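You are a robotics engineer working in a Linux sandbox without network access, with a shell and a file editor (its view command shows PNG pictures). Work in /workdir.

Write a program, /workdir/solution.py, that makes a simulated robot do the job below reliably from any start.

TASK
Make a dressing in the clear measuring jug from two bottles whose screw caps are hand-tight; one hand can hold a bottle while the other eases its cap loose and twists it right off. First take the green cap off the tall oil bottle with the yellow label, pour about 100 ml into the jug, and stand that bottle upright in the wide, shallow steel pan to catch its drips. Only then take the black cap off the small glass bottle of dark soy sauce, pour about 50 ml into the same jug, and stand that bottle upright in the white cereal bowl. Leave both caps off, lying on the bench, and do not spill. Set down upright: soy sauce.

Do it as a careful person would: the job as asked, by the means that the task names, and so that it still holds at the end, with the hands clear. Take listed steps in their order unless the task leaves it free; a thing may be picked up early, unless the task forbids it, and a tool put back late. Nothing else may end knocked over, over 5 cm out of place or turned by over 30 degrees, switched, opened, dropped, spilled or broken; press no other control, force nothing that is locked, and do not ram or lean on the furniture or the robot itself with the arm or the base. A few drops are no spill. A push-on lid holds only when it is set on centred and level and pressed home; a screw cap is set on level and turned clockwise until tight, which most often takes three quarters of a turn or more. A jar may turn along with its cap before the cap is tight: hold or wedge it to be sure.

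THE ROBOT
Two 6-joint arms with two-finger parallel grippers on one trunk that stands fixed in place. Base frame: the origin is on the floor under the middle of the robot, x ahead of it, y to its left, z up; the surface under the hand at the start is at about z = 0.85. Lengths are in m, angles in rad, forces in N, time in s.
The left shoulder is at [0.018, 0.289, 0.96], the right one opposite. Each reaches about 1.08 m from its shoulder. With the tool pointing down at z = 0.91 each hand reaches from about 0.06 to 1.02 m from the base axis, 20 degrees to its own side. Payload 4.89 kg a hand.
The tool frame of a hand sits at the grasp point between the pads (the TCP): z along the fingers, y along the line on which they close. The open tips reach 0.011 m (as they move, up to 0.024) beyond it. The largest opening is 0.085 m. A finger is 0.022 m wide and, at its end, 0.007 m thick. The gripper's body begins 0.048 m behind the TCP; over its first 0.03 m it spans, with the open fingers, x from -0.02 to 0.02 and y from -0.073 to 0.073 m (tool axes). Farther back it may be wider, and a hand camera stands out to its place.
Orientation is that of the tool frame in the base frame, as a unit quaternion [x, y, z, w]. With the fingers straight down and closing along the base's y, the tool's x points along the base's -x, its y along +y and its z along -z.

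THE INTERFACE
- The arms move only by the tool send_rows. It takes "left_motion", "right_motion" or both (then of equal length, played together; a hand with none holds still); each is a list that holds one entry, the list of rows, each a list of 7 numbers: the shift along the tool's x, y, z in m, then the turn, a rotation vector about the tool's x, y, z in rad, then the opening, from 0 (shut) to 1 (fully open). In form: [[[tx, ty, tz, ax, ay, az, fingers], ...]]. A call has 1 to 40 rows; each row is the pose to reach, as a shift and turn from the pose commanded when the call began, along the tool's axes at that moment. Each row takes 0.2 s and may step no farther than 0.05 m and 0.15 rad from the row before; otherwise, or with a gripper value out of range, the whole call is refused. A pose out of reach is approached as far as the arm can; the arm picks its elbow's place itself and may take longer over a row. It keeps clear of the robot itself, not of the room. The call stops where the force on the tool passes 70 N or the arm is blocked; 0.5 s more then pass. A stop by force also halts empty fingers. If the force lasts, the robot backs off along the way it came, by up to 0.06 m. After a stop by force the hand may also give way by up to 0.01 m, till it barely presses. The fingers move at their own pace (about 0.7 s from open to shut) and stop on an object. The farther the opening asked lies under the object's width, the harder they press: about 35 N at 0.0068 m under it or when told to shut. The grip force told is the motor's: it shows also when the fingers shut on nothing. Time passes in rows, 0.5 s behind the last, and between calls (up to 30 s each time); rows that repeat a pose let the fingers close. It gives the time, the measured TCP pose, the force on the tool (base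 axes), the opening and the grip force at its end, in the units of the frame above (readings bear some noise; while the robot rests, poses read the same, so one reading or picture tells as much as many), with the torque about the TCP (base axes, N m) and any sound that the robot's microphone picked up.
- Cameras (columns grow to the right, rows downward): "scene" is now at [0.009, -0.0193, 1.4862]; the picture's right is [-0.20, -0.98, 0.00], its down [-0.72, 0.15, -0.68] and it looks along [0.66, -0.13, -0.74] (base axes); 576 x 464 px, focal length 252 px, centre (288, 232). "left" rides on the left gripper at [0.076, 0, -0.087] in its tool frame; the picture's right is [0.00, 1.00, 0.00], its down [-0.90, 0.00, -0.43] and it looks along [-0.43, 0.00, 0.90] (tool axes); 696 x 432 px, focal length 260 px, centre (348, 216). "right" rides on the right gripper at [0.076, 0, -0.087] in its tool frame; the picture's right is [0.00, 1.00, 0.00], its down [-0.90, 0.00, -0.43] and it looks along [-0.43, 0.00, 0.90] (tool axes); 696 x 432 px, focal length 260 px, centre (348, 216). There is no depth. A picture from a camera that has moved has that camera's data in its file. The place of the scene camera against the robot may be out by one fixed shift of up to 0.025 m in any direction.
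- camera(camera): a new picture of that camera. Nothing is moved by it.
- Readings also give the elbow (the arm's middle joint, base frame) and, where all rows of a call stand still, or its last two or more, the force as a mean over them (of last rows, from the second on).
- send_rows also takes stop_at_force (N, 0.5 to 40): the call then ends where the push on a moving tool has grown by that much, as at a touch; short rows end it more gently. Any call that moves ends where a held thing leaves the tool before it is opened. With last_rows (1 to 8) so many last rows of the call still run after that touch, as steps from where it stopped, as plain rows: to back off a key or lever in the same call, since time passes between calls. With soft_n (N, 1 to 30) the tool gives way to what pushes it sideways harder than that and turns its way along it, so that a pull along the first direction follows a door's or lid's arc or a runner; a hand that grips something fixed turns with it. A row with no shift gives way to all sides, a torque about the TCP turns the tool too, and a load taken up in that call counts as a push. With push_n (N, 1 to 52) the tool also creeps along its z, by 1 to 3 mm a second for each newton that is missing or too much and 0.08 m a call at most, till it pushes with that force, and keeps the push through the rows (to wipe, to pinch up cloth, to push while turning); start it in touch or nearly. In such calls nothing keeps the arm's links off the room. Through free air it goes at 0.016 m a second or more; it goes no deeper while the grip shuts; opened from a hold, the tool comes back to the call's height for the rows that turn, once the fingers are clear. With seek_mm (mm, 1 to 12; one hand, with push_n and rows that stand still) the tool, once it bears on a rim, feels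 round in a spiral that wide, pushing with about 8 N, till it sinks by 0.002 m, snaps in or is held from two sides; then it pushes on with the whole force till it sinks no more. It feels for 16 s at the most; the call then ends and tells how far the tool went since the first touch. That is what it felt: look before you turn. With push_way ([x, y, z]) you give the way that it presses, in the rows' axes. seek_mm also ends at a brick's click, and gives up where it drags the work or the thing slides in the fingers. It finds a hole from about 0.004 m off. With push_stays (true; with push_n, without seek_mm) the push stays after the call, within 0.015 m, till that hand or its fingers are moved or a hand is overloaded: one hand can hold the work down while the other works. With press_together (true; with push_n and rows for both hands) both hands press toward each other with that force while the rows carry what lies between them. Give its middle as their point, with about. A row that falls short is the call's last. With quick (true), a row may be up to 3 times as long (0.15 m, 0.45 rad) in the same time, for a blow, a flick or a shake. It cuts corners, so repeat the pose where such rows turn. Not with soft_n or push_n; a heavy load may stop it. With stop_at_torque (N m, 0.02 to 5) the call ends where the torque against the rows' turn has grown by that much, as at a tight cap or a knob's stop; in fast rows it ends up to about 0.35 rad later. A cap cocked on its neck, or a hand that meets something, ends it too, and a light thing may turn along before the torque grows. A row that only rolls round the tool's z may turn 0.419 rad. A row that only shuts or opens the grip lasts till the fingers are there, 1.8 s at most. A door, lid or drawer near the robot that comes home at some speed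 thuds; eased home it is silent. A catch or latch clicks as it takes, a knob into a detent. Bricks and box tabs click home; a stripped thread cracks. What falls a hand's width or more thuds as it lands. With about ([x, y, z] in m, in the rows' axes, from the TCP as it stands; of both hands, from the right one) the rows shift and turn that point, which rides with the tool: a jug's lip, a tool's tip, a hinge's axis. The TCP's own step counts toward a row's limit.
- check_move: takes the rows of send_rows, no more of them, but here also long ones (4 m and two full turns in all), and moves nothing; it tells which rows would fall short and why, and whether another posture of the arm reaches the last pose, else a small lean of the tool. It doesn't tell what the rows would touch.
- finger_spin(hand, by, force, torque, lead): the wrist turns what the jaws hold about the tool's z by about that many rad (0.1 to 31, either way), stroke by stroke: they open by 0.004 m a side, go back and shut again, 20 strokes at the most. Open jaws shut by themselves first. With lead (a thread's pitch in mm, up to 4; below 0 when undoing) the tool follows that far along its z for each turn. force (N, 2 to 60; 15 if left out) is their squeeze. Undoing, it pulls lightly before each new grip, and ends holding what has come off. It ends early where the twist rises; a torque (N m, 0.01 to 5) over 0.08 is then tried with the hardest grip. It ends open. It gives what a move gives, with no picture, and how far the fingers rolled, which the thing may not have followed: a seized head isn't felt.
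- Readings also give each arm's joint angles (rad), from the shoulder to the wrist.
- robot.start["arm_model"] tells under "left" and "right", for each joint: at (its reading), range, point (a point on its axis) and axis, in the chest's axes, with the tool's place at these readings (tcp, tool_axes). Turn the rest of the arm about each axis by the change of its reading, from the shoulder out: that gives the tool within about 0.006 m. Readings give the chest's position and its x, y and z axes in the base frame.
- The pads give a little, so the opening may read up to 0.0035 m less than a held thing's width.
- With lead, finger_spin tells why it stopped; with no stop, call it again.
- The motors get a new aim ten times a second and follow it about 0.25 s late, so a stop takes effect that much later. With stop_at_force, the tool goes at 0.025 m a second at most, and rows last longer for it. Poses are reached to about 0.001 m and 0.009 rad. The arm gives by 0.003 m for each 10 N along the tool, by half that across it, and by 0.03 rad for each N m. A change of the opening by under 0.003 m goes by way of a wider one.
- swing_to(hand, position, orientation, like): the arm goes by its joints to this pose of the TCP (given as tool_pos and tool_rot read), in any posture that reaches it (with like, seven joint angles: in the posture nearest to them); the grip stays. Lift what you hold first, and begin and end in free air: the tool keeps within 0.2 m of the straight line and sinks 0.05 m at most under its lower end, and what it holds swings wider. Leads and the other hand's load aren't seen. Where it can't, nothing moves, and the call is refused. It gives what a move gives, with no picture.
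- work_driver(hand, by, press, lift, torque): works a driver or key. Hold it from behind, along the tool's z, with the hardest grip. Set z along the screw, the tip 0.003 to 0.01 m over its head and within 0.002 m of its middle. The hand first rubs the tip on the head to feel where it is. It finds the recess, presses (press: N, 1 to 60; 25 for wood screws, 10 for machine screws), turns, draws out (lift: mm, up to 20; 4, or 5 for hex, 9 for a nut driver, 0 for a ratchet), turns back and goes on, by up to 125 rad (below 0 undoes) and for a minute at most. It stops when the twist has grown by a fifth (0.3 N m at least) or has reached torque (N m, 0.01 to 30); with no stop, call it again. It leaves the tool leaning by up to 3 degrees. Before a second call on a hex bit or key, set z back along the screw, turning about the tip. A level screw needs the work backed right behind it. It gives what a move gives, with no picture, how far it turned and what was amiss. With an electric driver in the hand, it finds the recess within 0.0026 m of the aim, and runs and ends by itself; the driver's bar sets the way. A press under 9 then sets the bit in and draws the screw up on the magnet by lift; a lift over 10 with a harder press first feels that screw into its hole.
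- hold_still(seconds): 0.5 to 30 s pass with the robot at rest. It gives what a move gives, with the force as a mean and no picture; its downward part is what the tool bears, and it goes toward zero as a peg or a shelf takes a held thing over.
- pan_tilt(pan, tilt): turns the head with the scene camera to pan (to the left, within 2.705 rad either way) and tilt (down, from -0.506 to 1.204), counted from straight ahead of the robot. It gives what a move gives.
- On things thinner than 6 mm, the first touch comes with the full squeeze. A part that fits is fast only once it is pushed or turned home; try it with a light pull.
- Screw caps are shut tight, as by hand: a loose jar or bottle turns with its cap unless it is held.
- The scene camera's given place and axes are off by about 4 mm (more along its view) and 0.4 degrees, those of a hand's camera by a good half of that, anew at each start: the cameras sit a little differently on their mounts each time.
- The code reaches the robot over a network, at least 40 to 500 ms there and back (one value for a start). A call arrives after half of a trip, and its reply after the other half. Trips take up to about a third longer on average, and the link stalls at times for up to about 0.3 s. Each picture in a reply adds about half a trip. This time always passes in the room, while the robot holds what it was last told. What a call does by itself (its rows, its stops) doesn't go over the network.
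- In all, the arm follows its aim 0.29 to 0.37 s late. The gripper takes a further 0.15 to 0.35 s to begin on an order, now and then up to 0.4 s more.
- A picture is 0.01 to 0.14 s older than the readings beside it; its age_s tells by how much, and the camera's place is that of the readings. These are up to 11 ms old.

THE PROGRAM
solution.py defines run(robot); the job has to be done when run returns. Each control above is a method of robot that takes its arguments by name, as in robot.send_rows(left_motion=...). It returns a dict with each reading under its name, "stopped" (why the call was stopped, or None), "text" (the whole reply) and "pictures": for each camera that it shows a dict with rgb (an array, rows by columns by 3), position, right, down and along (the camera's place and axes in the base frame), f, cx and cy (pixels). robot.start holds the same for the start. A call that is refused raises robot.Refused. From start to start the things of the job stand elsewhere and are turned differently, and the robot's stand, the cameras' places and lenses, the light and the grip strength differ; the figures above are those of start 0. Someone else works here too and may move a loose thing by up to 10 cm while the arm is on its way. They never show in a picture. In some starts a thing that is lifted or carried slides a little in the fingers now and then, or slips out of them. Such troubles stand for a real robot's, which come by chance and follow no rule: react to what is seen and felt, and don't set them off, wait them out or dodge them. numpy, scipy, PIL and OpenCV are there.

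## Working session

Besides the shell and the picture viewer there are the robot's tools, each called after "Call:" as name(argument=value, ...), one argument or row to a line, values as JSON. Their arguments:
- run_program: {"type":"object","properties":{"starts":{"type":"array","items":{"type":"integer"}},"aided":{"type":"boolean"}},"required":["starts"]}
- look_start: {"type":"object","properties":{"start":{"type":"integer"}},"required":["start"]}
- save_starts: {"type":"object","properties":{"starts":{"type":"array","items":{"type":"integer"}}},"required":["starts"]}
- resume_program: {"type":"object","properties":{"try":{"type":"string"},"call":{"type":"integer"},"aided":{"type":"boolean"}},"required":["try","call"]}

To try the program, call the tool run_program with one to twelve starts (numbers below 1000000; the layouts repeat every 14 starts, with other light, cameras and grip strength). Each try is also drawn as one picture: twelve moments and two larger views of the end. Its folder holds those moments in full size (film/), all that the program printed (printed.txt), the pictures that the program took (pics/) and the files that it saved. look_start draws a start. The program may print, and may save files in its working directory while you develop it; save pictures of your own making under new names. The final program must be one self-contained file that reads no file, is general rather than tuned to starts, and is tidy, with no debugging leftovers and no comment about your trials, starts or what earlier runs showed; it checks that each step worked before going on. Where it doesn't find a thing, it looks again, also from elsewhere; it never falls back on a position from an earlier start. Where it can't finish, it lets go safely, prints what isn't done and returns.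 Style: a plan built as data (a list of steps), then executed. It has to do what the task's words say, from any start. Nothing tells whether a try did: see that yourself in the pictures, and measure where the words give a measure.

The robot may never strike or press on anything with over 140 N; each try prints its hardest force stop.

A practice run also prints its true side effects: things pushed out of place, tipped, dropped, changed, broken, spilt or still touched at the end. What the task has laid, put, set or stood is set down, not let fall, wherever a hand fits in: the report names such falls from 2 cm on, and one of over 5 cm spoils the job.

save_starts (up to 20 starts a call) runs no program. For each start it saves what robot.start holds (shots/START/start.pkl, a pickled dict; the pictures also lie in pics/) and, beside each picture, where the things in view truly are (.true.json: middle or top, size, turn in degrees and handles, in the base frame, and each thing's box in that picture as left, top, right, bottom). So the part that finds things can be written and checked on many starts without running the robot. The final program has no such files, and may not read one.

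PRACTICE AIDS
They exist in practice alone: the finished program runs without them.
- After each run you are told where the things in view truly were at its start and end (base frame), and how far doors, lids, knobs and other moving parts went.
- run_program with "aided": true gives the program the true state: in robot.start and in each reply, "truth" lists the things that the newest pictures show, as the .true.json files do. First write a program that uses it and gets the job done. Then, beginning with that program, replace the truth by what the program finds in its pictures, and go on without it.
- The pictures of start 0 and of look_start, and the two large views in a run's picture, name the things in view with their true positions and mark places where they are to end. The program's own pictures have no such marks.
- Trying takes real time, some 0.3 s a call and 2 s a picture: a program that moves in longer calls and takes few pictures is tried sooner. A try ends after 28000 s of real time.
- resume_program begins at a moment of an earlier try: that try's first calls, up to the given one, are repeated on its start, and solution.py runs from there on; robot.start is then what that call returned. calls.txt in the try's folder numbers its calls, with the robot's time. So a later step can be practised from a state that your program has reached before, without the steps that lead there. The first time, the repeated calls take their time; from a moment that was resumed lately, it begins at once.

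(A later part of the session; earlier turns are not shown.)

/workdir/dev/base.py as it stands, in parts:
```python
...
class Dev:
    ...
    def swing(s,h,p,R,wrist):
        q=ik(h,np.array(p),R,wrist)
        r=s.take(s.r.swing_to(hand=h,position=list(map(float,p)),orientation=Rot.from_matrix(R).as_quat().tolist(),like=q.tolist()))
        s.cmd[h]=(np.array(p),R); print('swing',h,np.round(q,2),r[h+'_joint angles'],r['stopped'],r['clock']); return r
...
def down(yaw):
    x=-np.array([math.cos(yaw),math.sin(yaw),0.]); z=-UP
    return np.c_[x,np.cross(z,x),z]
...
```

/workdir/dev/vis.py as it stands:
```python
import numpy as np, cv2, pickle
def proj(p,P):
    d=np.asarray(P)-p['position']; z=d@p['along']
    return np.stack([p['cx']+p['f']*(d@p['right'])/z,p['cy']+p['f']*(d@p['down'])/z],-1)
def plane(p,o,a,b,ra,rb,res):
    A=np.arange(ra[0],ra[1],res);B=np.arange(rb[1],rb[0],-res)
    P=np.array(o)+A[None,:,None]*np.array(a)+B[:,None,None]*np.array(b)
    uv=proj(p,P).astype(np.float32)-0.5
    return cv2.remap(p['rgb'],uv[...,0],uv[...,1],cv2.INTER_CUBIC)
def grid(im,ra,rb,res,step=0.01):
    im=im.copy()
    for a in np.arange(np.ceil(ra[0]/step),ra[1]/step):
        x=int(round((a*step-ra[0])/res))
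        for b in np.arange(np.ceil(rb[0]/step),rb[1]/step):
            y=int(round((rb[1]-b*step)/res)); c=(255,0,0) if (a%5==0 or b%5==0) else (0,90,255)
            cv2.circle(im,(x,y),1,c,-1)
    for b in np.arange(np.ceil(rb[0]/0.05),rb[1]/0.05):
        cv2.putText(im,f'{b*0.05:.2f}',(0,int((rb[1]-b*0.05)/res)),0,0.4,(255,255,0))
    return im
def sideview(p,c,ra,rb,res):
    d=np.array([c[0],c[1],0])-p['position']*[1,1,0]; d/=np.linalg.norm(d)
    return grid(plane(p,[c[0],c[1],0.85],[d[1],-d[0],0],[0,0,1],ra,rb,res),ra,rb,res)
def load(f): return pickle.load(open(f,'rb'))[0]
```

Call:
run_program(
  starts=[0,1,2,3,4,5,6],
  aided=true,
)

```text
start 0: the program ran to its end; ended at 13 s after 12 calls; force stops 0; side effects: none; picture: runs/008_start0/film.png
truly, at the start (base frame, m): sunflower oil bottle middle [0.569, -0.087, 0.986], turned 86.0 degrees; measuring jug middle [0.47, -0.26, 0.922], turned -83.0 degrees; shallow pan top [0.78, 0.045, 0.854], turned -87.0 degrees; soy sauce bottle middle [0.553, 0.14, 0.941], turned 24.0 degrees; bowl top [0.642, -0.261, 0.858], turned 179.0 degrees; lid middle [0.553, 0.14, 1.027], turned 24.0 degrees; lid middle [0.569, -0.087, 1.117], turned 86.0 degrees; used noodle cup middle [0.57, 0.31, 0.902], turned -90.0 degrees
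truly, at the end (base frame, m): sunflower oil bottle middle [0.569, -0.087, 0.986], turned 86.0 degrees; measuring jug middle [0.47, -0.26, 0.922], turned -83.0 degrees; shallow pan top [0.78, 0.045, 0.854], turned -87.0 degrees; soy sauce bottle middle [0.553, 0.14, 0.941], turned 24.0 degrees; bowl top [0.642, -0.261, 0.858], turned 179.0 degrees; lid middle [0.569, -0.087, 1.117], turned 86.0 degrees; lid middle [0.553, 0.14, 1.027], turned 24.0 degrees; rice cooker lid middle [0.903, -0.27, 1.065], turned -90.0 degrees; spray bottle trigger middle [0.87, 0.437, 1.075], turned to -0.0 degrees (shut 0.0, open 20.0); cereal bowl middle [0.642, -0.261, 0.884], turned 179.0 degrees; rice cooker heat dial middle [0.773, -0.27, 0.902], turned to 210.0 degrees (shut 210.0, open 0.0)
truly, parts that move: spray bottle trigger turns from 0 (shut) to 20 (open) degrees: -0 at the start, -0 to -0 on the way, -0 at the end; rice cooker heat dial turns from 210 (shut) to 0 (open) degrees: 210 at the start, 210 to 210 on the way, 210 at the end

start 1: the program ran to its end; ended at 14 s after 12 calls; force stops 0; side effects: none; picture: runs/008_start1/film.png
truly, at the start (base frame, m): sunflower oil bottle middle [0.591, 0.115, 0.986], turned -110.0 degrees; measuring jug middle [0.505, -0.318, 0.922], turned -74.0 degrees; shallow pan top [0.944, 0.115, 0.854], turned 44.0 degrees; soy sauce bottle middle [0.449, 0.171, 0.941], turned -108.0 degrees; bowl top [0.686, -0.267, 0.858], turned 91.0 degrees; lid middle [0.449, 0.171, 1.027], turned -108.0 degrees; lid middle [0.591, 0.115, 1.117], turned -110.0 degrees
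truly, at the end (base frame, m): sunflower oil bottle middle [0.591, 0.115, 0.986], turned -110.0 degrees; measuring jug middle [0.505, -0.318, 0.922], turned -74.0 degrees; shallow pan top [0.944, 0.115, 0.854], turned 44.0 degrees; soy sauce bottle middle [0.449, 0.171, 0.941], turned -108.0 degrees; bowl top [0.686, -0.267, 0.858], turned 91.0 degrees; lid middle [0.591, 0.115, 1.117], turned -110.0 degrees; lid middle [0.449, 0.171, 1.027], turned -108.0 degrees; spray bottle trigger middle [0.92, 0.437, 1.075], turned to -0.0 degrees (shut 0.0, open 20.0); rice cooker lid middle [0.953, -0.27, 1.065], turned -90.0 degrees; cereal bowl middle [0.686, -0.267, 0.884], turned 91.0 degrees; used noodle cup middle [0.62, 0.31, 0.902], turned -90.0 degrees; rice cooker heat dial middle [0.823, -0.27, 0.902], turned to 210.0 degrees (shut 210.0, open 0.0)
truly, parts that move: rice cooker heat dial turns from 210 (shut) to 0 (open) degrees: 210 at the start, 210 to 210 on the way, 210 at the end; spray bottle trigger turns from 0 (shut) to 20 (open) degrees: -0 at the start, -0 to -0 on the way, -0 at the end

start 2: the program ran to its end; ended at 12 s after 12 calls; force stops 0; side effects: none; picture: runs/008_start2/film.png
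truly, at the start (base frame, m): sunflower oil bottle middle [0.536, 0.1, 0.986], turned 109.0 degrees; measuring jug middle [0.535, -0.36, 0.922], turned -7.0 degrees; shallow pan top [0.781, 0.073, 0.854], turned -30.0 degrees; soy sauce bottle middle [0.36, 0.231, 0.941], turned 147.0 degrees; bowl top [0.635, -0.152, 0.858], turned 90.0 degrees; lid middle [0.536, 0.1, 1.117], turned 109.0 degrees; lid middle [0.36, 0.231, 1.027], turned 147.0 degrees; cereal bowl middle [0.635, -0.152, 0.884], turned 90.0 degrees; rice cooker heat dial middle [0.773, -0.27, 0.902], turned to 210.0 degrees (shut 210.0, open 0.0); rice cooker lid middle [0.903, -0.27, 1.065], turned -90.0 degrees; mug middle [0.68, -0.52, 0.897], turned -120.0 degrees
truly, at the end (base frame, m): sunflower oil bottle middle [0.536, 0.1, 0.986], turned 109.0 degrees; measuring jug middle [0.535, -0.36, 0.922], turned -7.0 degrees; shallow pan top [0.781, 0.073, 0.854], turned -30.0 degrees; soy sauce bottle middle [0.36, 0.231, 0.941], turned 147.0 degrees; bowl top [0.635, -0.152, 0.858], turned 90.0 degrees; lid middle [0.536, 0.1, 1.117], turned 109.0 degrees; rice cooker lid middle [0.903, -0.27, 1.065], turned -90.0 degrees; spray bottle trigger middle [0.87, 0.437, 1.075], turned to -0.0 degrees (shut 0.0, open 20.0); cereal bowl middle [0.635, -0.152, 0.884], turned 90.0 degrees; rice cooker heat dial middle [0.773, -0.27, 0.902], turned to 210.0 degrees (shut 210.0, open 0.0); shallow steel pan middle [0.781, 0.073, 0.874], turned -30.0 degrees
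truly, parts that move: rice cooker heat dial turns from 210 (shut) to 0 (open) degrees: 210 at the start, 210 to 210 on the way, 210 at the end; spray bottle trigger turns from 0 (shut) to 20 (open) degrees: -0 at the start, -0 to -0 on the way, -0 at the end

start 3: the program ran to its end; ended at 15 s after 12 calls; force stops 0; side effects: none; picture: runs/008_start3/film.png
truly, at the start (base frame, m): sunflower oil bottle middle [0.509, 0.105, 0.986], turned -125.0 degrees; measuring jug middle [0.453, -0.313, 0.922], turned -98.0 degrees; shallow pan top [0.722, 0.079, 0.854], turned 8.0 degrees; soy sauce bottle middle [0.276, 0.145, 0.941], turned -167.0 degrees; bowl top [0.664, -0.245, 0.858], turned -172.0 degrees; lid middle [0.509, 0.105, 1.117], turned -125.0 degrees; lid middle [0.276, 0.145, 1.027], turned -167.0 degrees
truly, at the end (base frame, m): sunflower oil bottle middle [0.509, 0.105, 0.986], turned -125.0 degrees; measuring jug middle [0.453, -0.313, 0.922], turned -98.0 degrees; shallow pan top [0.722, 0.079, 0.854], turned 8.0 degrees; soy sauce bottle middle [0.276, 0.145, 0.941], turned -167.0 degrees; bowl top [0.664, -0.245, 0.858], turned -172.0 degrees; lid middle [0.509, 0.105, 1.117], turned -125.0 degrees; rice cooker lid middle [0.903, -0.27, 1.065], turned -90.0 degrees; spray bottle trigger middle [0.87, 0.437, 1.075], turned to -0.0 degrees (shut 0.0, open 20.0); cereal bowl middle [0.664, -0.245, 0.884], turned -172.0 degrees; rice cooker heat dial middle [0.773, -0.27, 0.902], turned to 210.0 degrees (shut 210.0, open 0.0); shallow steel pan middle [0.722, 0.079, 0.874], turned 8.0 degrees
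truly, parts that move: spray bottle trigger turns from 0 (shut) to 20 (open) degrees: -0 at the start, -0 to -0 on the way, -0 at the end; rice cooker heat dial turns from 210 (shut) to 0 (open) degrees: 210 at the start, 210 to 210 on the way, 210 at the end

start 4: the program ran to its end; ended at 13 s after 12 calls; force stops 0; side effects: none; picture: runs/008_start4/film.png
truly, at the start (base frame, m): sunflower oil bottle middle [0.614, 0.089, 0.986], turned -93.0 degrees; measuring jug middle [0.538, -0.275, 0.922], turned -96.0 degrees; shallow pan top [0.881, 0.24, 0.854], turned 148.0 degrees; soy sauce bottle middle [0.484, 0.339, 0.941], turned 12.0 degrees; lid middle [0.484, 0.339, 1.027], turned 12.0 degrees; lid middle [0.614, 0.089, 1.117], turned -93.0 degrees; used noodle cup middle [0.62, 0.36, 0.902], turned -90.0 degrees
truly, at the end (base frame, m): sunflower oil bottle middle [0.614, 0.089, 0.986], turned -93.0 degrees; measuring jug middle [0.538, -0.275, 0.922], turned -96.0 degrees; shallow pan top [0.881, 0.24, 0.854], turned 148.0 degrees; soy sauce bottle middle [0.484, 0.339, 0.941], turned 12.0 degrees; bowl top [0.719, -0.277, 0.858], turned -76.0 degrees; lid middle [0.614, 0.089, 1.117], turned -93.0 degrees; lid middle [0.484, 0.339, 1.027], turned 12.0 degrees; rice cooker lid middle [0.953, -0.22, 1.065], turned -90.0 degrees; cereal bowl middle [0.719, -0.277, 0.884], turned -76.0 degrees; spray bottle trigger middle [0.92, 0.487, 1.075], turned to -0.0 degrees (shut 0.0, open 20.0); rice cooker heat dial middle [0.823, -0.22, 0.902], turned to 210.0 degrees (shut 210.0, open 0.0)
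truly, parts that move: rice cooker heat dial turns from 210 (shut) to 0 (open) degrees: 210 at the start, 210 to 210 on the way, 210 at the end; spray bottle trigger turns from 0 (shut) to 20 (open) degrees: -0 at the start, -0 to -0 on the way, -0 at the end

start 5: the program ran to its end; ended at 16 s after 12 calls; force stops 0; side effects: none; picture: runs/008_start5/film.png
truly, at the start (base frame, m): sunflower oil bottle middle [0.48, 0.107, 0.986], turned 80.0 degrees; measuring jug middle [0.446, -0.166, 0.922], turned 177.0 degrees; shallow pan top [0.72, 0.188, 0.854], turned -45.0 degrees; soy sauce bottle middle [0.381, 0.286, 0.941], turned -85.0 degrees; bowl top [0.661, -0.177, 0.858], turned 46.0 degrees; lid middle [0.381, 0.286, 1.027], turned -85.0 degrees; lid middle [0.48, 0.107, 1.117], turned 80.0 degrees; used noodle cup middle [0.57, 0.41, 0.902], turned -90.0 degrees; kitchen scale tare button middle [0.574, 0.525, 0.869], slid to -0.0 (shut 0.0, open 0.002)
truly, at the end (base frame, m): sunflower oil bottle middle [0.48, 0.107, 0.986], turned 80.0 degrees; measuring jug middle [0.446, -0.166, 0.922], turned 177.0 degrees; shallow pan top [0.72, 0.188, 0.854], turned -45.0 degrees; soy sauce bottle middle [0.381, 0.286, 0.941], turned -85.0 degrees; bowl top [0.661, -0.177, 0.858], turned 46.0 degrees; lid middle [0.48, 0.107, 1.117], turned 80.0 degrees; rice cooker lid middle [0.903, -0.17, 1.065], turned -90.0 degrees; tea towel middle [1.02, -0.352, 1.329]; cereal bowl middle [0.661, -0.177, 0.884], turned 46.0 degrees; rice cooker heat dial middle [0.773, -0.17, 0.902], turned to 210.0 degrees (shut 210.0, open 0.0); shallow steel pan middle [0.72, 0.188, 0.874], turned -45.0 degrees; kettle lid middle [0.91, -0.466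, 1.065], turned to -0.0 degrees (shut 0.0, open 82.0)
truly, parts that move: kitchen scale tare button slides from 0 (shut) to 2 (open) mm: -0 at the start, -0 to -0 on the way, -0 at the end; rice cooker heat dial turns from 210 (shut) to 0 (open) degrees: 210 at the start, 210 to 210 on the way, 210 at the end; kettle lid turns from 0 (shut) to 82 (open) degrees: -0 at the start, -0 to -0 on the way, -0 at the end

start 6: the program ran to its end; ended at 14 s after 12 calls; force stops 0; side effects: none; picture: runs/008_start6/film.png
truly, at the start (base frame, m): sunflower oil bottle middle [0.523, 0.018, 0.986], turned -119.0 degrees; measuring jug middle [0.511, -0.147, 0.922], turned -89.0 degrees; shallow pan top [0.92, 0.227, 0.854], turned 174.0 degrees; soy sauce bottle middle [0.489, 0.301, 0.941], turned -35.0 degrees; bowl top [0.683, -0.055, 0.858], turned -86.0 degrees; lid middle [0.523, 0.018, 1.117], turned -119.0 degrees; lid middle [0.489, 0.301, 1.027], turned -35.0 degrees
truly, at the end (base frame, m): sunflower oil bottle middle [0.523, 0.018, 0.986], turned -119.0 degrees; measuring jug middle [0.511, -0.147, 0.922], turned -89.0 degrees; shallow pan top [0.92, 0.227, 0.854], turned 174.0 degrees; soy sauce bottle middle [0.489, 0.301, 0.941], turned -35.0 degrees; bowl top [0.683, -0.055, 0.858], turned -86.0 degrees; lid middle [0.523, 0.018, 1.117], turned -119.0 degrees; rice cooker lid middle [0.903, -0.17, 1.065], turned -90.0 degrees; lid middle [0.489, 0.301, 1.027], turned -35.0 degrees; tea towel middle [1.02, -0.352, 1.329]; rice cooker heat dial middle [0.773, -0.17, 0.902], turned to 210.0 degrees (shut 210.0, open 0.0); kettle lid middle [0.91, -0.466, 1.065], turned to -0.0 degrees (shut 0.0, open 82.0)
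truly, parts that move: rice cooker heat dial turns from 210 (shut) to 0 (open) degrees: 210 at the start, 210 to 210 on the way, 210 at the end; kettle lid turns from 0 (shut) to 82 (open) degrees: -0 at the start, -0 to -0 on the way, -0 at the end
```

```bash
cd /workdir/dev; python3 - <<'E'
from vis import *
ims=[x[1]['rgb'] for x in pickle.load(open('/workdir/runs/008_start4/survey.pkl','rb'))]
cv2.imwrite('/workdir/m.png',np.vstack([np.hstack(ims[i:i+2]) for i in(0,2,4)])[...,::-1])
E
```

```text
(no output)
```

View /workdir/m.png

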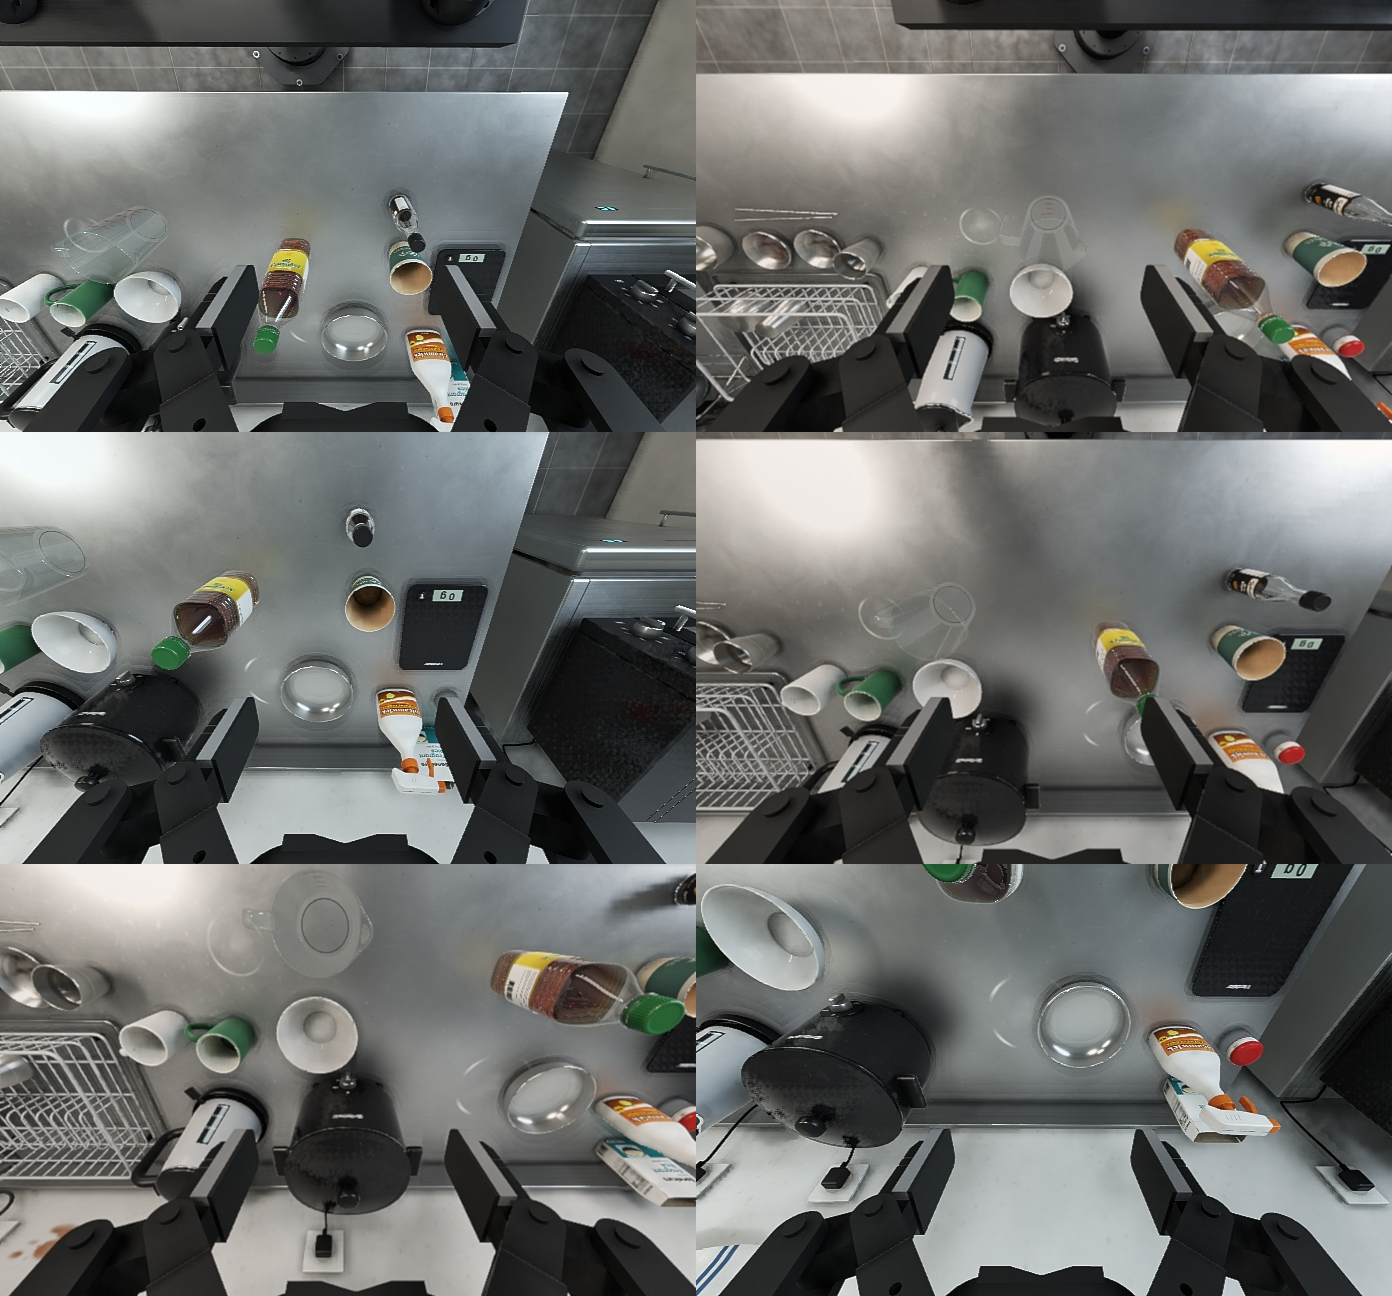

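```bash
cd /workdir/dev; cat > data.py <<'E'
import pickle,glob,numpy as np,json
def truth_of(things):
    T={}
    for t in things:
        n=t['name']; c=np.array(t.get('centre',t.get('top',[0,0,0])))
        if n=='sunflower oil bottle': T['oil']=c[:2]; T['oil_yaw']=t['yaw']
        if n=='soy sauce bottle': T['soy']=c[:2]
        if n=='measuring jug':
            a=np.radians(t['yaw']); T['jug']=c[:2]-0.0125*np.array([np.cos(a),np.sin(a)]); T['jug_yaw']=t['yaw']
        if n=='shallow pan': T['pan']=c[:2]
        if n=='bowl': T['bowl']=c[:2]
        if n=='used noodle cup': T['cup']=c[:2]
    return T
def surveys():
    for f in sorted(glob.glob('/workdir/runs/*/survey.pkl')):
        S=pickle.load(open(f,'rb')); T={}
        for s in S: T.update(truth_of(s[2]))
        yield f.split('/')[-2],[s[1] for s in S],T
E
python3 - <<'E'
from vis import *; from data import *
rs=np.arange(0.005,0.11,0.001); hs=np.arange(-0.02,0.29,0.002); A=np.linspace(0,2*np.pi,48,endpoint=False)
acc={}
for name,pics,T in surveys():
    for p in pics:
        g=cv2.GaussianBlur(p['rgb'].astype(np.float32),(0,0),0.7)
        gx=cv2.Sobel(g,-1,1,0)/8; gy=cv2.Sobel(g,-1,0,1)/8
        xx=(gx*gx).mean(2);yy=(gy*gy).mean(2);xy=(gx*gy).mean(2); tr=xx+yy+2.0**2
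        c=(xx-yy)/tr; s=2*xy/tr
        for k in('jug','pan','bowl','soy','oil'):
            if k not in T: continue
            u=proj(p,np.r_[T[k],0.9])
            if not(100<u[0]<600 and 40<u[1]<250): continue
            def pts(A): return np.stack(np.broadcast_arrays(T[k][0]+rs[None,:,None]*np.cos(A),T[k][1]+rs[None,:,None]*np.sin(A),0.85+hs[:,None,None]),-1)
            uv=proj(p,pts(A)); t=proj(p,pts(A+.01))-uv; th=np.arctan2(t[...,1],t[...,0])+np.pi/2
            m=(uv-0.5).astype(np.float32).reshape(len(hs),-1,2)
            sc=cv2.remap(c,m,None,1).reshape(th.shape)*np.cos(2*th)+cv2.remap(s,m,None,1).reshape(th.shape)*np.sin(2*th)
            acc.setdefault(k,[]).append(sc.mean(2))
ims=[]
from scipy.ndimage import maximum_filter
for k,v in acc.items():
    m=np.mean(v,0); pk=np.argwhere((m==maximum_filter(m,5))&(m>0.6*m.max()))
    print(k,len(v),[(round(rs[j],3).item(),round(hs[i],3).item(),round(m[i,j],2).item()) for i,j in pk])
    ims.append(cv2.resize(np.clip(m[::-1]*300,0,255).astype(np.uint8),None,fx=2,fy=4,interpolation=0))
cv2.imwrite('/workdir/m.png',np.hstack(ims))
E
```

```text
jug 21 [(0.044, -0.006, 0.6)]
soy 21 [(0.016, 0.066, 0.47), (0.022, 0.086, 0.39), (0.013, 0.168, 0.46), (0.011, 0.188, 0.57)]
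oil 30 [(0.042, 0.056, 0.38), (0.045, 0.064, 0.38), (0.043, 0.134, 0.33), (0.04, 0.182, 0.54), (0.015, 0.276, 0.47)]
pan 16 [(0.078, -0.01, 0.61), (0.086, -0.006, 0.56), (0.076, -0.002, 0.62), (0.067, 0.002, 0.6), (0.101, 0.008, 0.6), (0.085, 0.018, 0.64), (0.068, 0.02, 0.55), (0.105, 0.02, 0.53), (0.089, 0.024, 0.67), (0.08, 0.028, 0.62), (0.094, 0.046, 0.66), (0.087, 0.048, 0.63)]
bowl 17 [(0.036, 0.01, 0.64), (0.076, 0.066, 0.85)]
```

View /workdir/m.png

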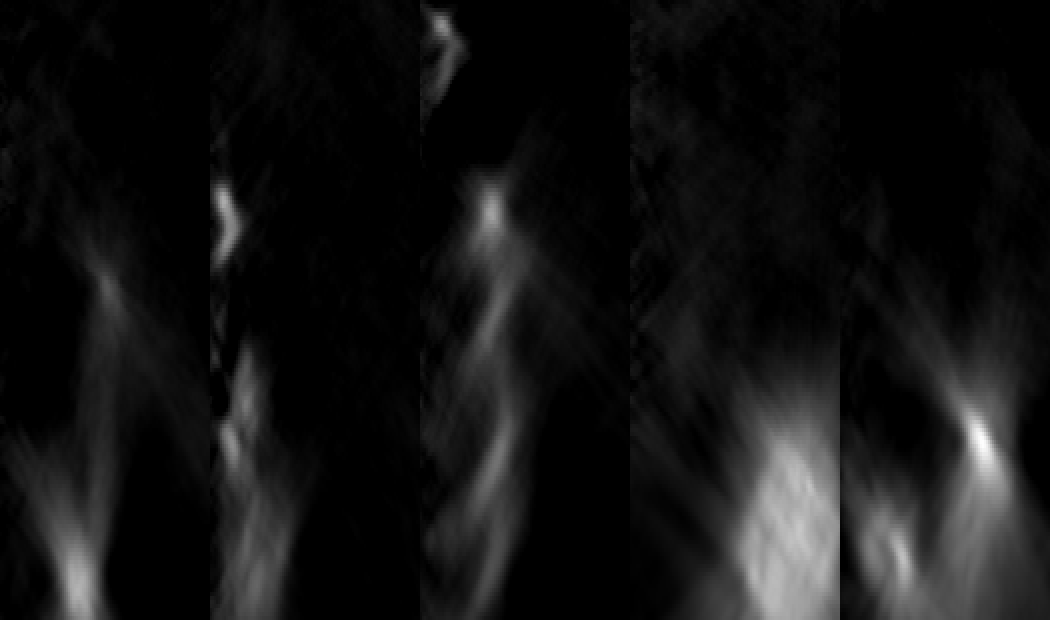

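```bash
mkdir -p /workdir/src; cd /workdir/src; cat > a_head.py <<'E'
"""Make a dressing: uncap two bottles, dose each into the jug by weight, stand them in their dishes.

The right hand works from above: it looks, shifts a bottle by its cap and unscrews it.
The left hand grips the bottle from the side, pours and sets it down.
"""
import itertools
import math
from dataclasses import dataclass

import cv2
import numpy as np
from scipy import ndimage
from scipy.spatial.transform import Rotation

BENCH = 0.85
UP = np.array([0.0, 0.0, 1.0])
WORK_AREA = ((0.16, 1.10), (-0.62, 0.56))
FULL_GAP = 0.085


class Failed(Exception):
    """A step cannot be finished."""


class Slipped(Exception):
    """What a hand held has left it."""


E
cat > c_vision.py <<'E'
# ---------------------------------------------------------------- vision

# What a thing looks like: (cue, radius, height over its foot, weight). An "edge" is a level
# circle seen as an outline, any other cue a level disc of that colour.
LOOKS = {
    "oil": [("green", 0.016, 0.274, 0.35), ("edge", 0.018, 0.274, 0.15), ("edge", 0.018, 0.254, 0.1),
            ("amber", 0.028, 0.16, 0.25), ("edge", 0.041, 0.182, 0.15)],
    "soy": [("dark", 0.012, 0.184, 0.2), ("dark", 0.012, 0.166, 0.1), ("edge", 0.0135, 0.184, 0.3),
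            ("edge", 0.0135, 0.164, 0.2), ("edge", 0.022, 0.085, 0.15), ("edge", 0.022, 0.012, 0.15),
            ("dark", 0.014, 0.04, 0.1), ("dark", 0.05, 0.15, -0.2)],
    "jug": [("edge", 0.043, 0.0, 0.55), ("edge", 0.058, 0.145, 0.45), ("dark", 0.05, 0.14, -0.2)],
    "pan": [("edge", 0.09, 0.047, 0.45), ("edge", 0.086, 0.022, 0.3), ("edge", 0.07, 0.003, 0.25),
            ("plain", 0.06, 0.01, 0.15), ("dark", 0.06, 0.01, -0.3), ("white", 0.06, 0.03, -0.15)],
    "bowl": [("edge", 0.076, 0.066, 0.6), ("edge", 0.036, 0.01, 0.2), ("white", 0.065, 0.06, 0.2)],
}


def ramp(values, low, high):
    return np.clip((values - low) / (high - low), 0, 1).astype(np.float32)


class View:
    """A picture with its camera, its colour cues and the pixels that the robot does not hide."""

    def __init__(self, picture, hidden_by=()):
        self.eye = np.array(picture["position"], float)
        self.axes = np.array([picture["right"], picture["down"], picture["along"]], float)
        self.focal = picture["f"]
        self.centre = np.array([picture["cx"], picture["cy"]]) - 0.5
        rgb = cv2.GaussianBlur(np.asarray(picture["rgb"], np.float32), (0, 0), 0.7)
        rows, cols = np.indices(rgb.shape[:2])
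        u, v = abs(cols - self.centre[0]) / self.focal, (rows - self.centre[1]) / self.focal
        own_fingers = (v > 0.12) & (u > 0.3) & ((u < 0.68) | (v > 0.32)) | (v > 0.6)
        self.clear = (~own_fingers).astype(np.float32)
        for *point, radius in hidden_by:
            depth = self.axes[2] @ (point - self.eye)
            if depth > radius:
                size = self.focal * radius * np.linalg.norm(point - self.eye) / depth ** 2
                cv2.circle(self.clear, tuple(map(int, self.project(point))), int(size), 0, -1)
        steel = np.median(rgb[~own_fingers], axis=0)
        self.rgb = rgb * (128 / steel).astype(np.float32)
        red, green, blue = self.rgb.transpose(2, 0, 1)
        top, low = self.rgb.max(axis=2), self.rgb.min(axis=2)
        self.cues = {
            "green": ramp((green - np.maximum(red, blue)) / (green + 15), 0.12, 0.3),
            "amber": ramp((red - blue) / (red + 15), 0.08, 0.22),
            "dark": 1 - ramp(top, 60, 95),
            "white": ramp(low, 135, 170),
            "plain": 1 - ramp((top - low) / (top + 15), 0.1, 0.2),
        }
        slope = np.hypot(cv2.Sobel(green, -1, 1, 0), cv2.Sobel(green, -1, 0, 1)) / 8
        self.slope = slope
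        self.grain = float(np.percentile(slope[~own_fingers], 35)) * 2 + 0.6

    def project(self, points):
        local = (np.asarray(points) - self.eye) @ self.axes.T
        return self.centre + self.focal * local[..., :2] / np.maximum(local[..., 2:], 1e-3)

    def level(self, image, xs, ys, z):
        """The image laid on the level plane at z; rows run along x and columns along y."""
        plane = np.array([[0, xs[1] - xs[0], xs[0]], [ys[1] - ys[0], 0, ys[0]], [0, 0, z]])
        plane[:, 2] -= self.eye
        lens = np.array([[self.focal, 0, self.centre[0]], [0, self.focal, self.centre[1]], [0, 0, 1]])
        return cv2.warpPerspective(image, lens @ self.axes @ plane, (len(ys), len(xs)),
                                   flags=cv2.INTER_LINEAR | cv2.WARP_INVERSE_MAP)

    def edges(self, xs, ys, z):
        """Edge direction on a level plane as (cos, sin) of twice its normal, scaled by its strength."""
        step = xs[1] - xs[0]
        pixel = np.linalg.norm([xs.mean(), ys.mean(), z] - self.eye) / self.focal
        flat = cv2.GaussianBlur(self.level(self.rgb, xs, ys, z), (0, 0), 0.6)
        gx, gy = (cv2.Sobel(flat, -1, *order) * np.float32(pixel / step / 8) for order in ((0, 1), (1, 0)))
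        xx, yy, xy = (gx * gx).mean(axis=2), (gy * gy).mean(axis=2), (gx * gy).mean(axis=2)
        total = xx + yy + self.grain ** 2
        return (xx - yy) / total, 2 * xy / total


def match(views, looks, xs, ys, foot):
    """How well a thing that stands at each place of the grid explains the views."""
    step = xs[1] - xs[0]
    score = np.zeros((len(xs), len(ys)), np.float32)
    for cue, radius, height, weight in looks:
        reach = int(radius / step) + 4
        dx, dy = np.mgrid[-reach:reach + 1, -reach:reach + 1] * step
        off, angle = np.hypot(dx, dy) - radius, 2 * np.arctan2(dy, dx)
        shape = np.exp(-0.5 * (off / max(0.6 * step, 0.0008)) ** 2) if cue == "edge" else ramp(-off, -step, step)
        shape = shape / shape.sum()
        kernels = [shape * np.cos(angle), shape * np.sin(angle)] if cue == "edge" else [shape]
        seen, found = 0, [0] * len(kernels)
        for view in views:
            clear = cv2.erode(view.level(view.clear, xs, ys, foot + height), np.ones((5, 5)))
            layers = view.edges(xs, ys, foot + height) if cue == "edge" else [
                view.level(view.cues[cue], xs, ys, foot + height)]
            seen = seen + clear
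            found = [total + layer * clear for total, layer in zip(found, layers)]
        spread = lambda image, kernel: cv2.filter2D(image, -1, kernel, borderType=cv2.BORDER_CONSTANT)
        score += weight * sum(map(spread, found, kernels)) / (spread(seen, shape) + 0.12 * len(views))
    return score


def locate(views, name, near=None, within=0.13, foot=BENCH, avoid=()):
    """The best place for a thing, and its score: over the whole bench or near a given place."""
    looks = LOOKS[name]
    border = max(radius for _, radius, _, _ in looks) + 0.01
    box = WORK_AREA if near is None else [(c - within, c + within) for c in near]
    for step in (0.002, 0.0005 if border < 0.065 else 0.001):
        xs, ys = (np.arange(low - border, high + border, step) for low, high in box)
        score = match(views, looks, xs, ys, foot)
        allowed = (abs(xs - np.mean(box[0])) <= np.ptp(box[0]) / 2)[:, None] & (
            abs(ys - np.mean(box[1])) <= np.ptp(box[1]) / 2)
        for (x, y), radius in avoid:
            allowed &= np.hypot(xs[:, None] - x, ys - y) > radius
        smooth = np.where(allowed, cv2.GaussianBlur(score, (0, 0), 0.001 / step), -1)
        i, j = np.unravel_index(smooth.argmax(), smooth.shape)
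        place = np.array([xs[i], ys[j]])
        box = [(c - 0.005, c + 0.005) for c in place]
    return place, float(smooth[i, j])


def best_turn(views, place, outlines, span):
    """The turn about the vertical, within span, that lays level outlines (height, points) on edges."""
    turns = np.radians(np.arange(0, span, 1.0))
    xs, ys = (np.arange(c - 0.12, c + 0.12, 0.001) for c in place)
    score = np.zeros(len(turns))
    for height, outline in outlines:
        points = np.exp(1j * turns)[:, None] * outline
        normal = 2 * np.angle(1j * np.gradient(points, axis=1))
        index = [(points.real + 0.12) / 0.001, (points.imag + 0.12) / 0.001]
        for view in views:
            clear = cv2.erode(view.level(view.clear, xs, ys, BENCH + height), np.ones((5, 5)))
            cos, sin = (ndimage.map_coordinates(layer * clear, index, order=1)
                        for layer in view.edges(xs, ys, BENCH + height))
            score += (cos * np.cos(normal) + sin * np.sin(normal)).mean(axis=1)
    return float(turns[ndimage.gaussian_filter1d(score, 2.5, mode="wrap").argmax()])


def flats_turn(views, place):
    """The direction in which a flat side of the rounded-square oil bottle faces."""
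    a = np.linspace(0, 2 * np.pi, 120)
    square = np.exp(1j * a) / (abs(np.cos(a)) ** 3.5 + abs(np.sin(a)) ** 3.5) ** (1 / 3.5)
    return best_turn(views, place, [(0.182, 0.038 * square), (0.132, 0.0395 * square), (0.056, 0.0395 * square)], 90)


def handle_turn(views, place):
    """The direction of the jug's handle, from its bar and the spout that lies opposite."""
    t = np.linspace(0, 1, 20)
    outlines = []
    for sign in (1, -1):
        outlines.append((0.135, 0.062 + 0.034 * t + 0.009j * sign))
        outlines.append((0.145, -0.074 + 0.03 * t + 1j * sign * (0.006 + 0.034 * t)))
    return best_turn(views, place, outlines, 360)


E
cd ../dev; cat > tv.py <<'E'
import time,sys
exec(open('/workdir/src/a_head.py').read()+open('/workdir/src/c_vision.py').read())
from data import *
for name,pics,T in surveys():
    t=time.time(); V=[View(p) for p in pics]; out=[]
    for k in('oil','soy','jug','pan','bowl'):
        p,s=locate(V,k); p2,s2=locate(V,k,avoid=[(p,0.04)])
        out.append(f'{k} {np.round((p-T[k])*1000).astype(int)} {s:.2f}/{s2:.2f}')
        if k=='oil': out.append('yaw %.0f'%((np.degrees(flats_turn(V,p))-T['oil_yaw']+45)%90-45))
        if k=='jug': out.append('yaw %.0f'%((np.degrees(handle_turn(V,p))-T['jug_yaw']+180)%360-180))
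    print(name[4:],' '.join(out),'%.1fs'%(time.time()-t))
E
python3 tv.py
```

```text
start0 oil [1 2] 0.54/0.17 yaw 0 soy [1 4] 0.54/0.24 jug [1 4] 0.43/0.29 yaw 0 pan [-4  4] 0.55/0.30 bowl [1 2] 0.60/0.43 30.7s
start1 oil [-2 -1] 0.58/0.20 yaw -3 soy [-1  0] 0.56/0.24 jug [-3  3] 0.42/0.23 yaw -1 pan [-5 -3] 0.54/0.31 bowl [-3 -2] 0.68/0.36 34.3s
start2 oil [-1  4] 0.59/0.19 yaw -3 soy [-1  2] 0.47/0.24 jug [-5  3] 0.42/0.23 yaw -93 pan [-5  2] 0.52/0.31 bowl [-2  3] 0.66/0.42 27.2s
start3 oil [-3  0] 0.59/0.22 yaw 0 soy [-2 -2] 0.46/0.24 jug [-3 -2] 0.41/0.31 yaw -1 pan [-8 -3] 0.55/0.36 bowl [-2 -2] 0.70/0.38 33.8s
start4 oil [2 2] 0.59/0.20 yaw -2 soy [3 1] 0.51/0.24 jug [4 3] 0.41/0.22 yaw -1 pan [-2  2] 0.51/0.35 bowl [3 0] 0.69/0.40 30.8s
start5 oil [0 0] 0.61/0.18 yaw -1 soy [0 0] 0.57/0.27 jug [ 2 -1] 0.45/0.25 yaw -1 pan [-6 -2] 0.57/0.34 bowl [-2 -1] 0.74/0.40 27.0s
start6 oil [0 1] 0.60/0.18 yaw 1 soy [0 0] 0.52/0.27 jug [2 2] 0.43/0.25 yaw 0 pan [-1 -6] 0.51/0.30 bowl [ 0 -1] 0.74/0.39 29.6s
```

```bash
cd /workdir/src; cat > b_body.py <<'E'
# ---------------------------------------------------------------- poses and the robot's body

SHOULDER = np.array([0.06, 0.42, 0.96])
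UPPER_ARM, FOREARM, SIDE_OFFSET, WRIST, HAND = 0.425, 0.392, 0.134, 0.1, 0.242
JOINT_LOW = np.array([-2.85, -1.55, 0.25, -1.05, -2.75, -2.95])
JOINT_HIGH = np.array([2.85, 1.85, 2.7, 4.65, 2.75, 2.95])
MIRROR = np.diag([1.0, -1.0, 1.0])
CAMERA_AT = np.array([0.076, 0.0, -0.087])


def turn(axis, angle):
    return Rotation.from_rotvec(np.asarray(axis, float) * angle).as_matrix()


def heading(angle):
    return np.array([math.cos(angle), math.sin(angle), 0.0])


def bearing(vector):
    return math.atan2(vector[1], vector[0])


def at(place, height):
    """The point at a height over the bench."""
    return np.array([place[0], place[1], BENCH + height])


def pose(position, axes):
    matrix = np.eye(4)
    matrix[:3, :3], matrix[:3, 3] = axes, position
    return matrix


def shifted(matrix, by):
    return pose(matrix[:3, 3] + by, matrix[:3, :3])


def backed(matrix, by):
    return shifted(matrix, -by * matrix[:3, 2])


def from_side(yaw, dip=0.0):
    """Tool axes with the fingers along the heading, dipped, and the camera on top."""
    return turn(UP, yaw) @ turn([0, 1, 0], dip) @ np.array([[0, 0, 1.0], [0, -1, 0], [1, 0, 0]])


def from_above(yaw, lean=0.0):
    """Tool axes with the fingers down, leaning toward the heading, and the camera behind."""
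    return turn(UP, yaw) @ turn([0, 1, 0], -lean) @ np.diag([-1.0, 1.0, -1.0])


def between(start, end, step=0.02, angle_step=0.08):
    """Evenly spaced poses on the straight way from one pose (left out) to another."""
    shift = end[:3, 3] - start[:3, 3]
    spin = Rotation.from_matrix(end[:3, :3] @ start[:3, :3].T).as_rotvec()
    count = max(1, math.ceil(np.linalg.norm(shift) / step), math.ceil(np.linalg.norm(spin) / angle_step))
    return [pose(start[:3, 3] + shift * k, turn(spin, k) @ start[:3, :3]) for k in np.arange(1, count + 1) / count]


def along(corners, **steps):
    return [p for a, b in zip(corners, corners[1:]) for p in between(a, b, **steps)]


def hand_balls(gap):
    """Balls (x, y, z, radius) that cover the hand, in tool axes."""
    balls = [(0, 0, z, 0.041) for z in np.arange(-0.265, -0.11, 0.025)]
    balls += [(0, 0, -0.09, 0.033), (0.078, 0, -0.088, 0.022), (0.05, 0, -0.105, 0.012)]
    for side in (1, -1):
        balls += [(0, side * (gap / 2 + 0.003), z, 0.012) for z in (0.006, -0.015)]
        balls += [(0, side * (gap / 2 + 0.013), -0.04, 0.02), (0, side * 0.052, -0.072, 0.022),
                  (0, side * 0.018, -0.068, 0.022)]
    return np.array(balls)


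def placed(poses, balls):
    """Balls given in tool axes, at each of the poses."""
    centres = np.einsum("nij,kj->nki", poses[:, :3, :3], balls[:, :3]) + poses[:, None, :3, 3]
    return np.dstack([centres, np.broadcast_to(balls[:, 3], centres.shape[:2])])


def posture(hand, poses, gap=FULL_GAP, wrist=None):
    """For each pose: the six joint angles (NaN if out of reach) and balls that cover the arm.

    The right wrist keeps its first posture; the left is turned over so as to clear the bench.
    """
    poses = np.asarray(poses).reshape(-1, 4, 4)
    wrist = wrist or (-1 if hand == "left" else 1)
    flip = np.eye(3) if hand == "left" else MIRROR
    axes, tcp = flip @ poses[:, :3, :3] @ flip, poses[:, :3, 3] @ flip
    dot = lambda a, b: (a * b).sum(axis=-1)
    x, z = axes[:, :, 0], axes[:, :, 2]
    last = tcp - HAND * z - SHOULDER
    with np.errstate(invalid="ignore", divide="ignore"):
        pan = np.arctan2(last[:, 1], last[:, 0]) + np.arcsin(SIDE_OFFSET / np.hypot(last[:, 0], last[:, 1]))
        out = np.stack([np.cos(pan), np.sin(pan), 0 * pan], axis=1)
        left = np.cross(UP, out)
        bend = wrist * np.arccos(-dot(z, left))
        link = -np.cross(left, z) / np.sin(bend)[:, None]
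        middle = last - WRIST * link
        far, high = dot(middle, out), middle[:, 2]
        elbow = np.arccos((far ** 2 + high ** 2 - UPPER_ARM ** 2 - FOREARM ** 2) / (2 * UPPER_ARM * FOREARM))
        lift = np.arctan2(far, high) - np.arctan2(FOREARM * np.sin(elbow), UPPER_ARM + FOREARM * np.cos(elbow))
        nod = (lift + elbow - np.arctan2(-link[:, 2], dot(link, out)) + 1.15) % (2 * np.pi) - 1.15
        roll = np.arctan2(dot(np.cross(link, x), z), -dot(link, x))
    joints = np.stack([-pan, lift, elbow, nod, bend, roll], axis=1)
    joints[~((joints > JOINT_LOW) & (joints < JOINT_HIGH)).all(axis=1) | (abs(bend) < 0.35)] = np.nan
    knee = UPPER_ARM * (np.sin(lift)[:, None] * out + np.cos(lift)[:, None] * UP)
    first = middle + SIDE_OFFSET * left
    chain = [(0.3 * knee - SIDE_OFFSET * left, knee - SIDE_OFFSET * left, 0.062, 6), (knee, first, 0.058, 11),
             (first + 0.02 * left, middle, 0.048, 5), (middle - 0.02 * link, last, 0.044, 4)]
    arm = [np.c_[(a + (b - a) * k + SHOULDER) @ flip, np.full(len(a), radius)]
           for a, b, radius, count in chain for k in np.linspace(0, 1, count)]
    return joints, np.hstack([np.nan_to_num(np.stack(arm, axis=1)), placed(poses, hand_balls(gap))])


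def trunk_balls():
    """The mast and the two shoulder columns."""
    mast = [(-0.03, 0.0, z, 0.06) for z in np.arange(0.8, 1.6, 0.06)]
    columns = [(SHOULDER[0], side * SHOULDER[1], z, 0.075) for side in (1, -1) for z in (0.84, 0.9, 0.96)]
    return np.array(mast + columns)


def ball_gap(balls, others):
    """For each set of balls, its least distance to the other balls."""
    apart = np.linalg.norm(balls[:, :, None, :3] - others[:, :3], axis=-1)
    return (apart - balls[:, :, None, 3] - others[:, 3]).min(axis=(1, 2))


def post_gap(balls, posts):
    """For each set of balls, its least distance to upright posts (x, y, radius, top)."""
    if not len(posts):
        return np.full(len(balls), np.inf)
    posts = np.asarray(posts)
    beside = np.hypot(balls[..., :1] - posts[:, 0], balls[..., 1:2] - posts[:, 1]) - posts[:, 2]
    above = balls[..., 2:3] - posts[:, 3]
    apart = np.hypot(np.maximum(beside, 0), np.maximum(above, 0)) + np.minimum(np.maximum(beside, above), 0)
    return (apart - balls[..., 3:]).min(axis=(1, 2))


E
cat > d_clutter.py <<'E'
def bare_steel(view):
    """The pixels that lie in wide, smooth, grey stretches: the bare bench."""
    smooth = (view.slope < 1.6 * view.grain) & (view.cues["dark"] < 0.9) & (view.cues["plain"] > 0.05)
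    smooth = cv2.morphologyEx(smooth.astype(np.uint8), cv2.MORPH_CLOSE, np.ones((2, 2)))
    smooth = cv2.morphologyEx(smooth, cv2.MORPH_OPEN, np.ones((5, 5)))
    _, labels, stats, _ = cv2.connectedComponentsWithStats(smooth, connectivity=4)
    wide = stats[:, cv2.CC_STAT_AREA] > 4000
    wide[0] = False
    return cv2.dilate(wide[labels].astype(np.float32), np.ones((5, 5)))


class Clutter:
    """The other things on the bench: the space through which no view sees bare steel."""

    STEP = 0.01

    def __init__(self, views, known):
        self.xs, self.ys = np.arange(0.26, 1.1, self.STEP), np.arange(-0.7, 0.75, self.STEP)
        masks = [bare_steel(view) for view in views]
        layers, standing = [], True
        for height in np.arange(0.0, 0.32, self.STEP):
            clear = np.array([view.level(view.clear, self.xs, self.ys, BENCH + height) > 0.99 for view in views])
            bare = np.array([view.level(mask, self.xs, self.ys, BENCH + height) > 0.5
                             for view, mask in zip(views, masks)])
            solid = (clear.sum(axis=0) >= 2) & ~(clear & bare).any(axis=0)
            for x, y, radius in known:
                solid &= np.hypot(self.xs[:, None] - x, self.ys - y) > radius
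            solid = ndimage.binary_opening(solid, np.ones((3, 3))) & standing
            standing = ndimage.binary_dilation(solid)
            layers.append(solid)
        self.solid = np.dstack(layers)
        free = np.pad(~self.solid, ((12, 0), (0, 0), (0, 12)), constant_values=True)
        self.distance = (ndimage.distance_transform_edt(free) - 0.5) * self.STEP

    def gap(self, balls):
        """For each set of balls, its least distance to the clutter."""
        index = (balls[..., :3] - [self.xs[0], self.ys[0], BENCH]) / self.STEP + [12, 0, 0]
        distance = ndimage.map_coordinates(self.distance, np.moveaxis(index, -1, 0), order=1, mode="nearest")
        return (distance - balls[..., 3]).min(axis=1)


E
cd ../dev; cat > tc.py <<'E'
import time,sys
exec(''.join(open('/workdir/src/'+f).read() for f in('a_head.py','b_body.py','c_vision.py','d_clutter.py')))
from data import *
ims=[]
for name,pics,T in list(surveys())[:6]:
    t=time.time(); V=[View(p) for p in pics]
    C=Clutter(V,[(*T[k],r) for k,r in(('oil',.085),('soy',.055),('jug',.12),('pan',.115),('bowl',.1))])
    H=C.solid.sum(2); im=cv2.applyColorMap((H*8).clip(0,255).astype(np.uint8),cv2.COLORMAP_TURBO); im[H==0]=0
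    im=cv2.resize(im,None,fx=4,fy=4,interpolation=0)
    for k in('oil','soy','jug','pan','bowl','cup'):
        if k in T: cv2.putText(im,k[0],(int((T[k][1]+.7)*400)-4,int((T[k][0]-.26)*400)+5),0,0.5,(255,255,255))
    ims.append(im); print(time.time()-t)
m=[cv2.resize(np.where(bare_steel(v)[...,None]>0,v.rgb*[1,.6,.6],v.rgb).clip(0,255).astype(np.uint8),ims[0].shape[1::-1]) for v in V[1:4]]
cv2.imwrite('/workdir/m.png',np.vstack([np.hstack(ims[:3]),np.hstack(ims[3:]),np.hstack(m)[...,::-1]]))
E
python3 tc.py
```

```text
2.039363384246826
1.6685237884521484
1.0916950702667236
1.0957448482513428
1.079439401626587
1.0440185070037842
```

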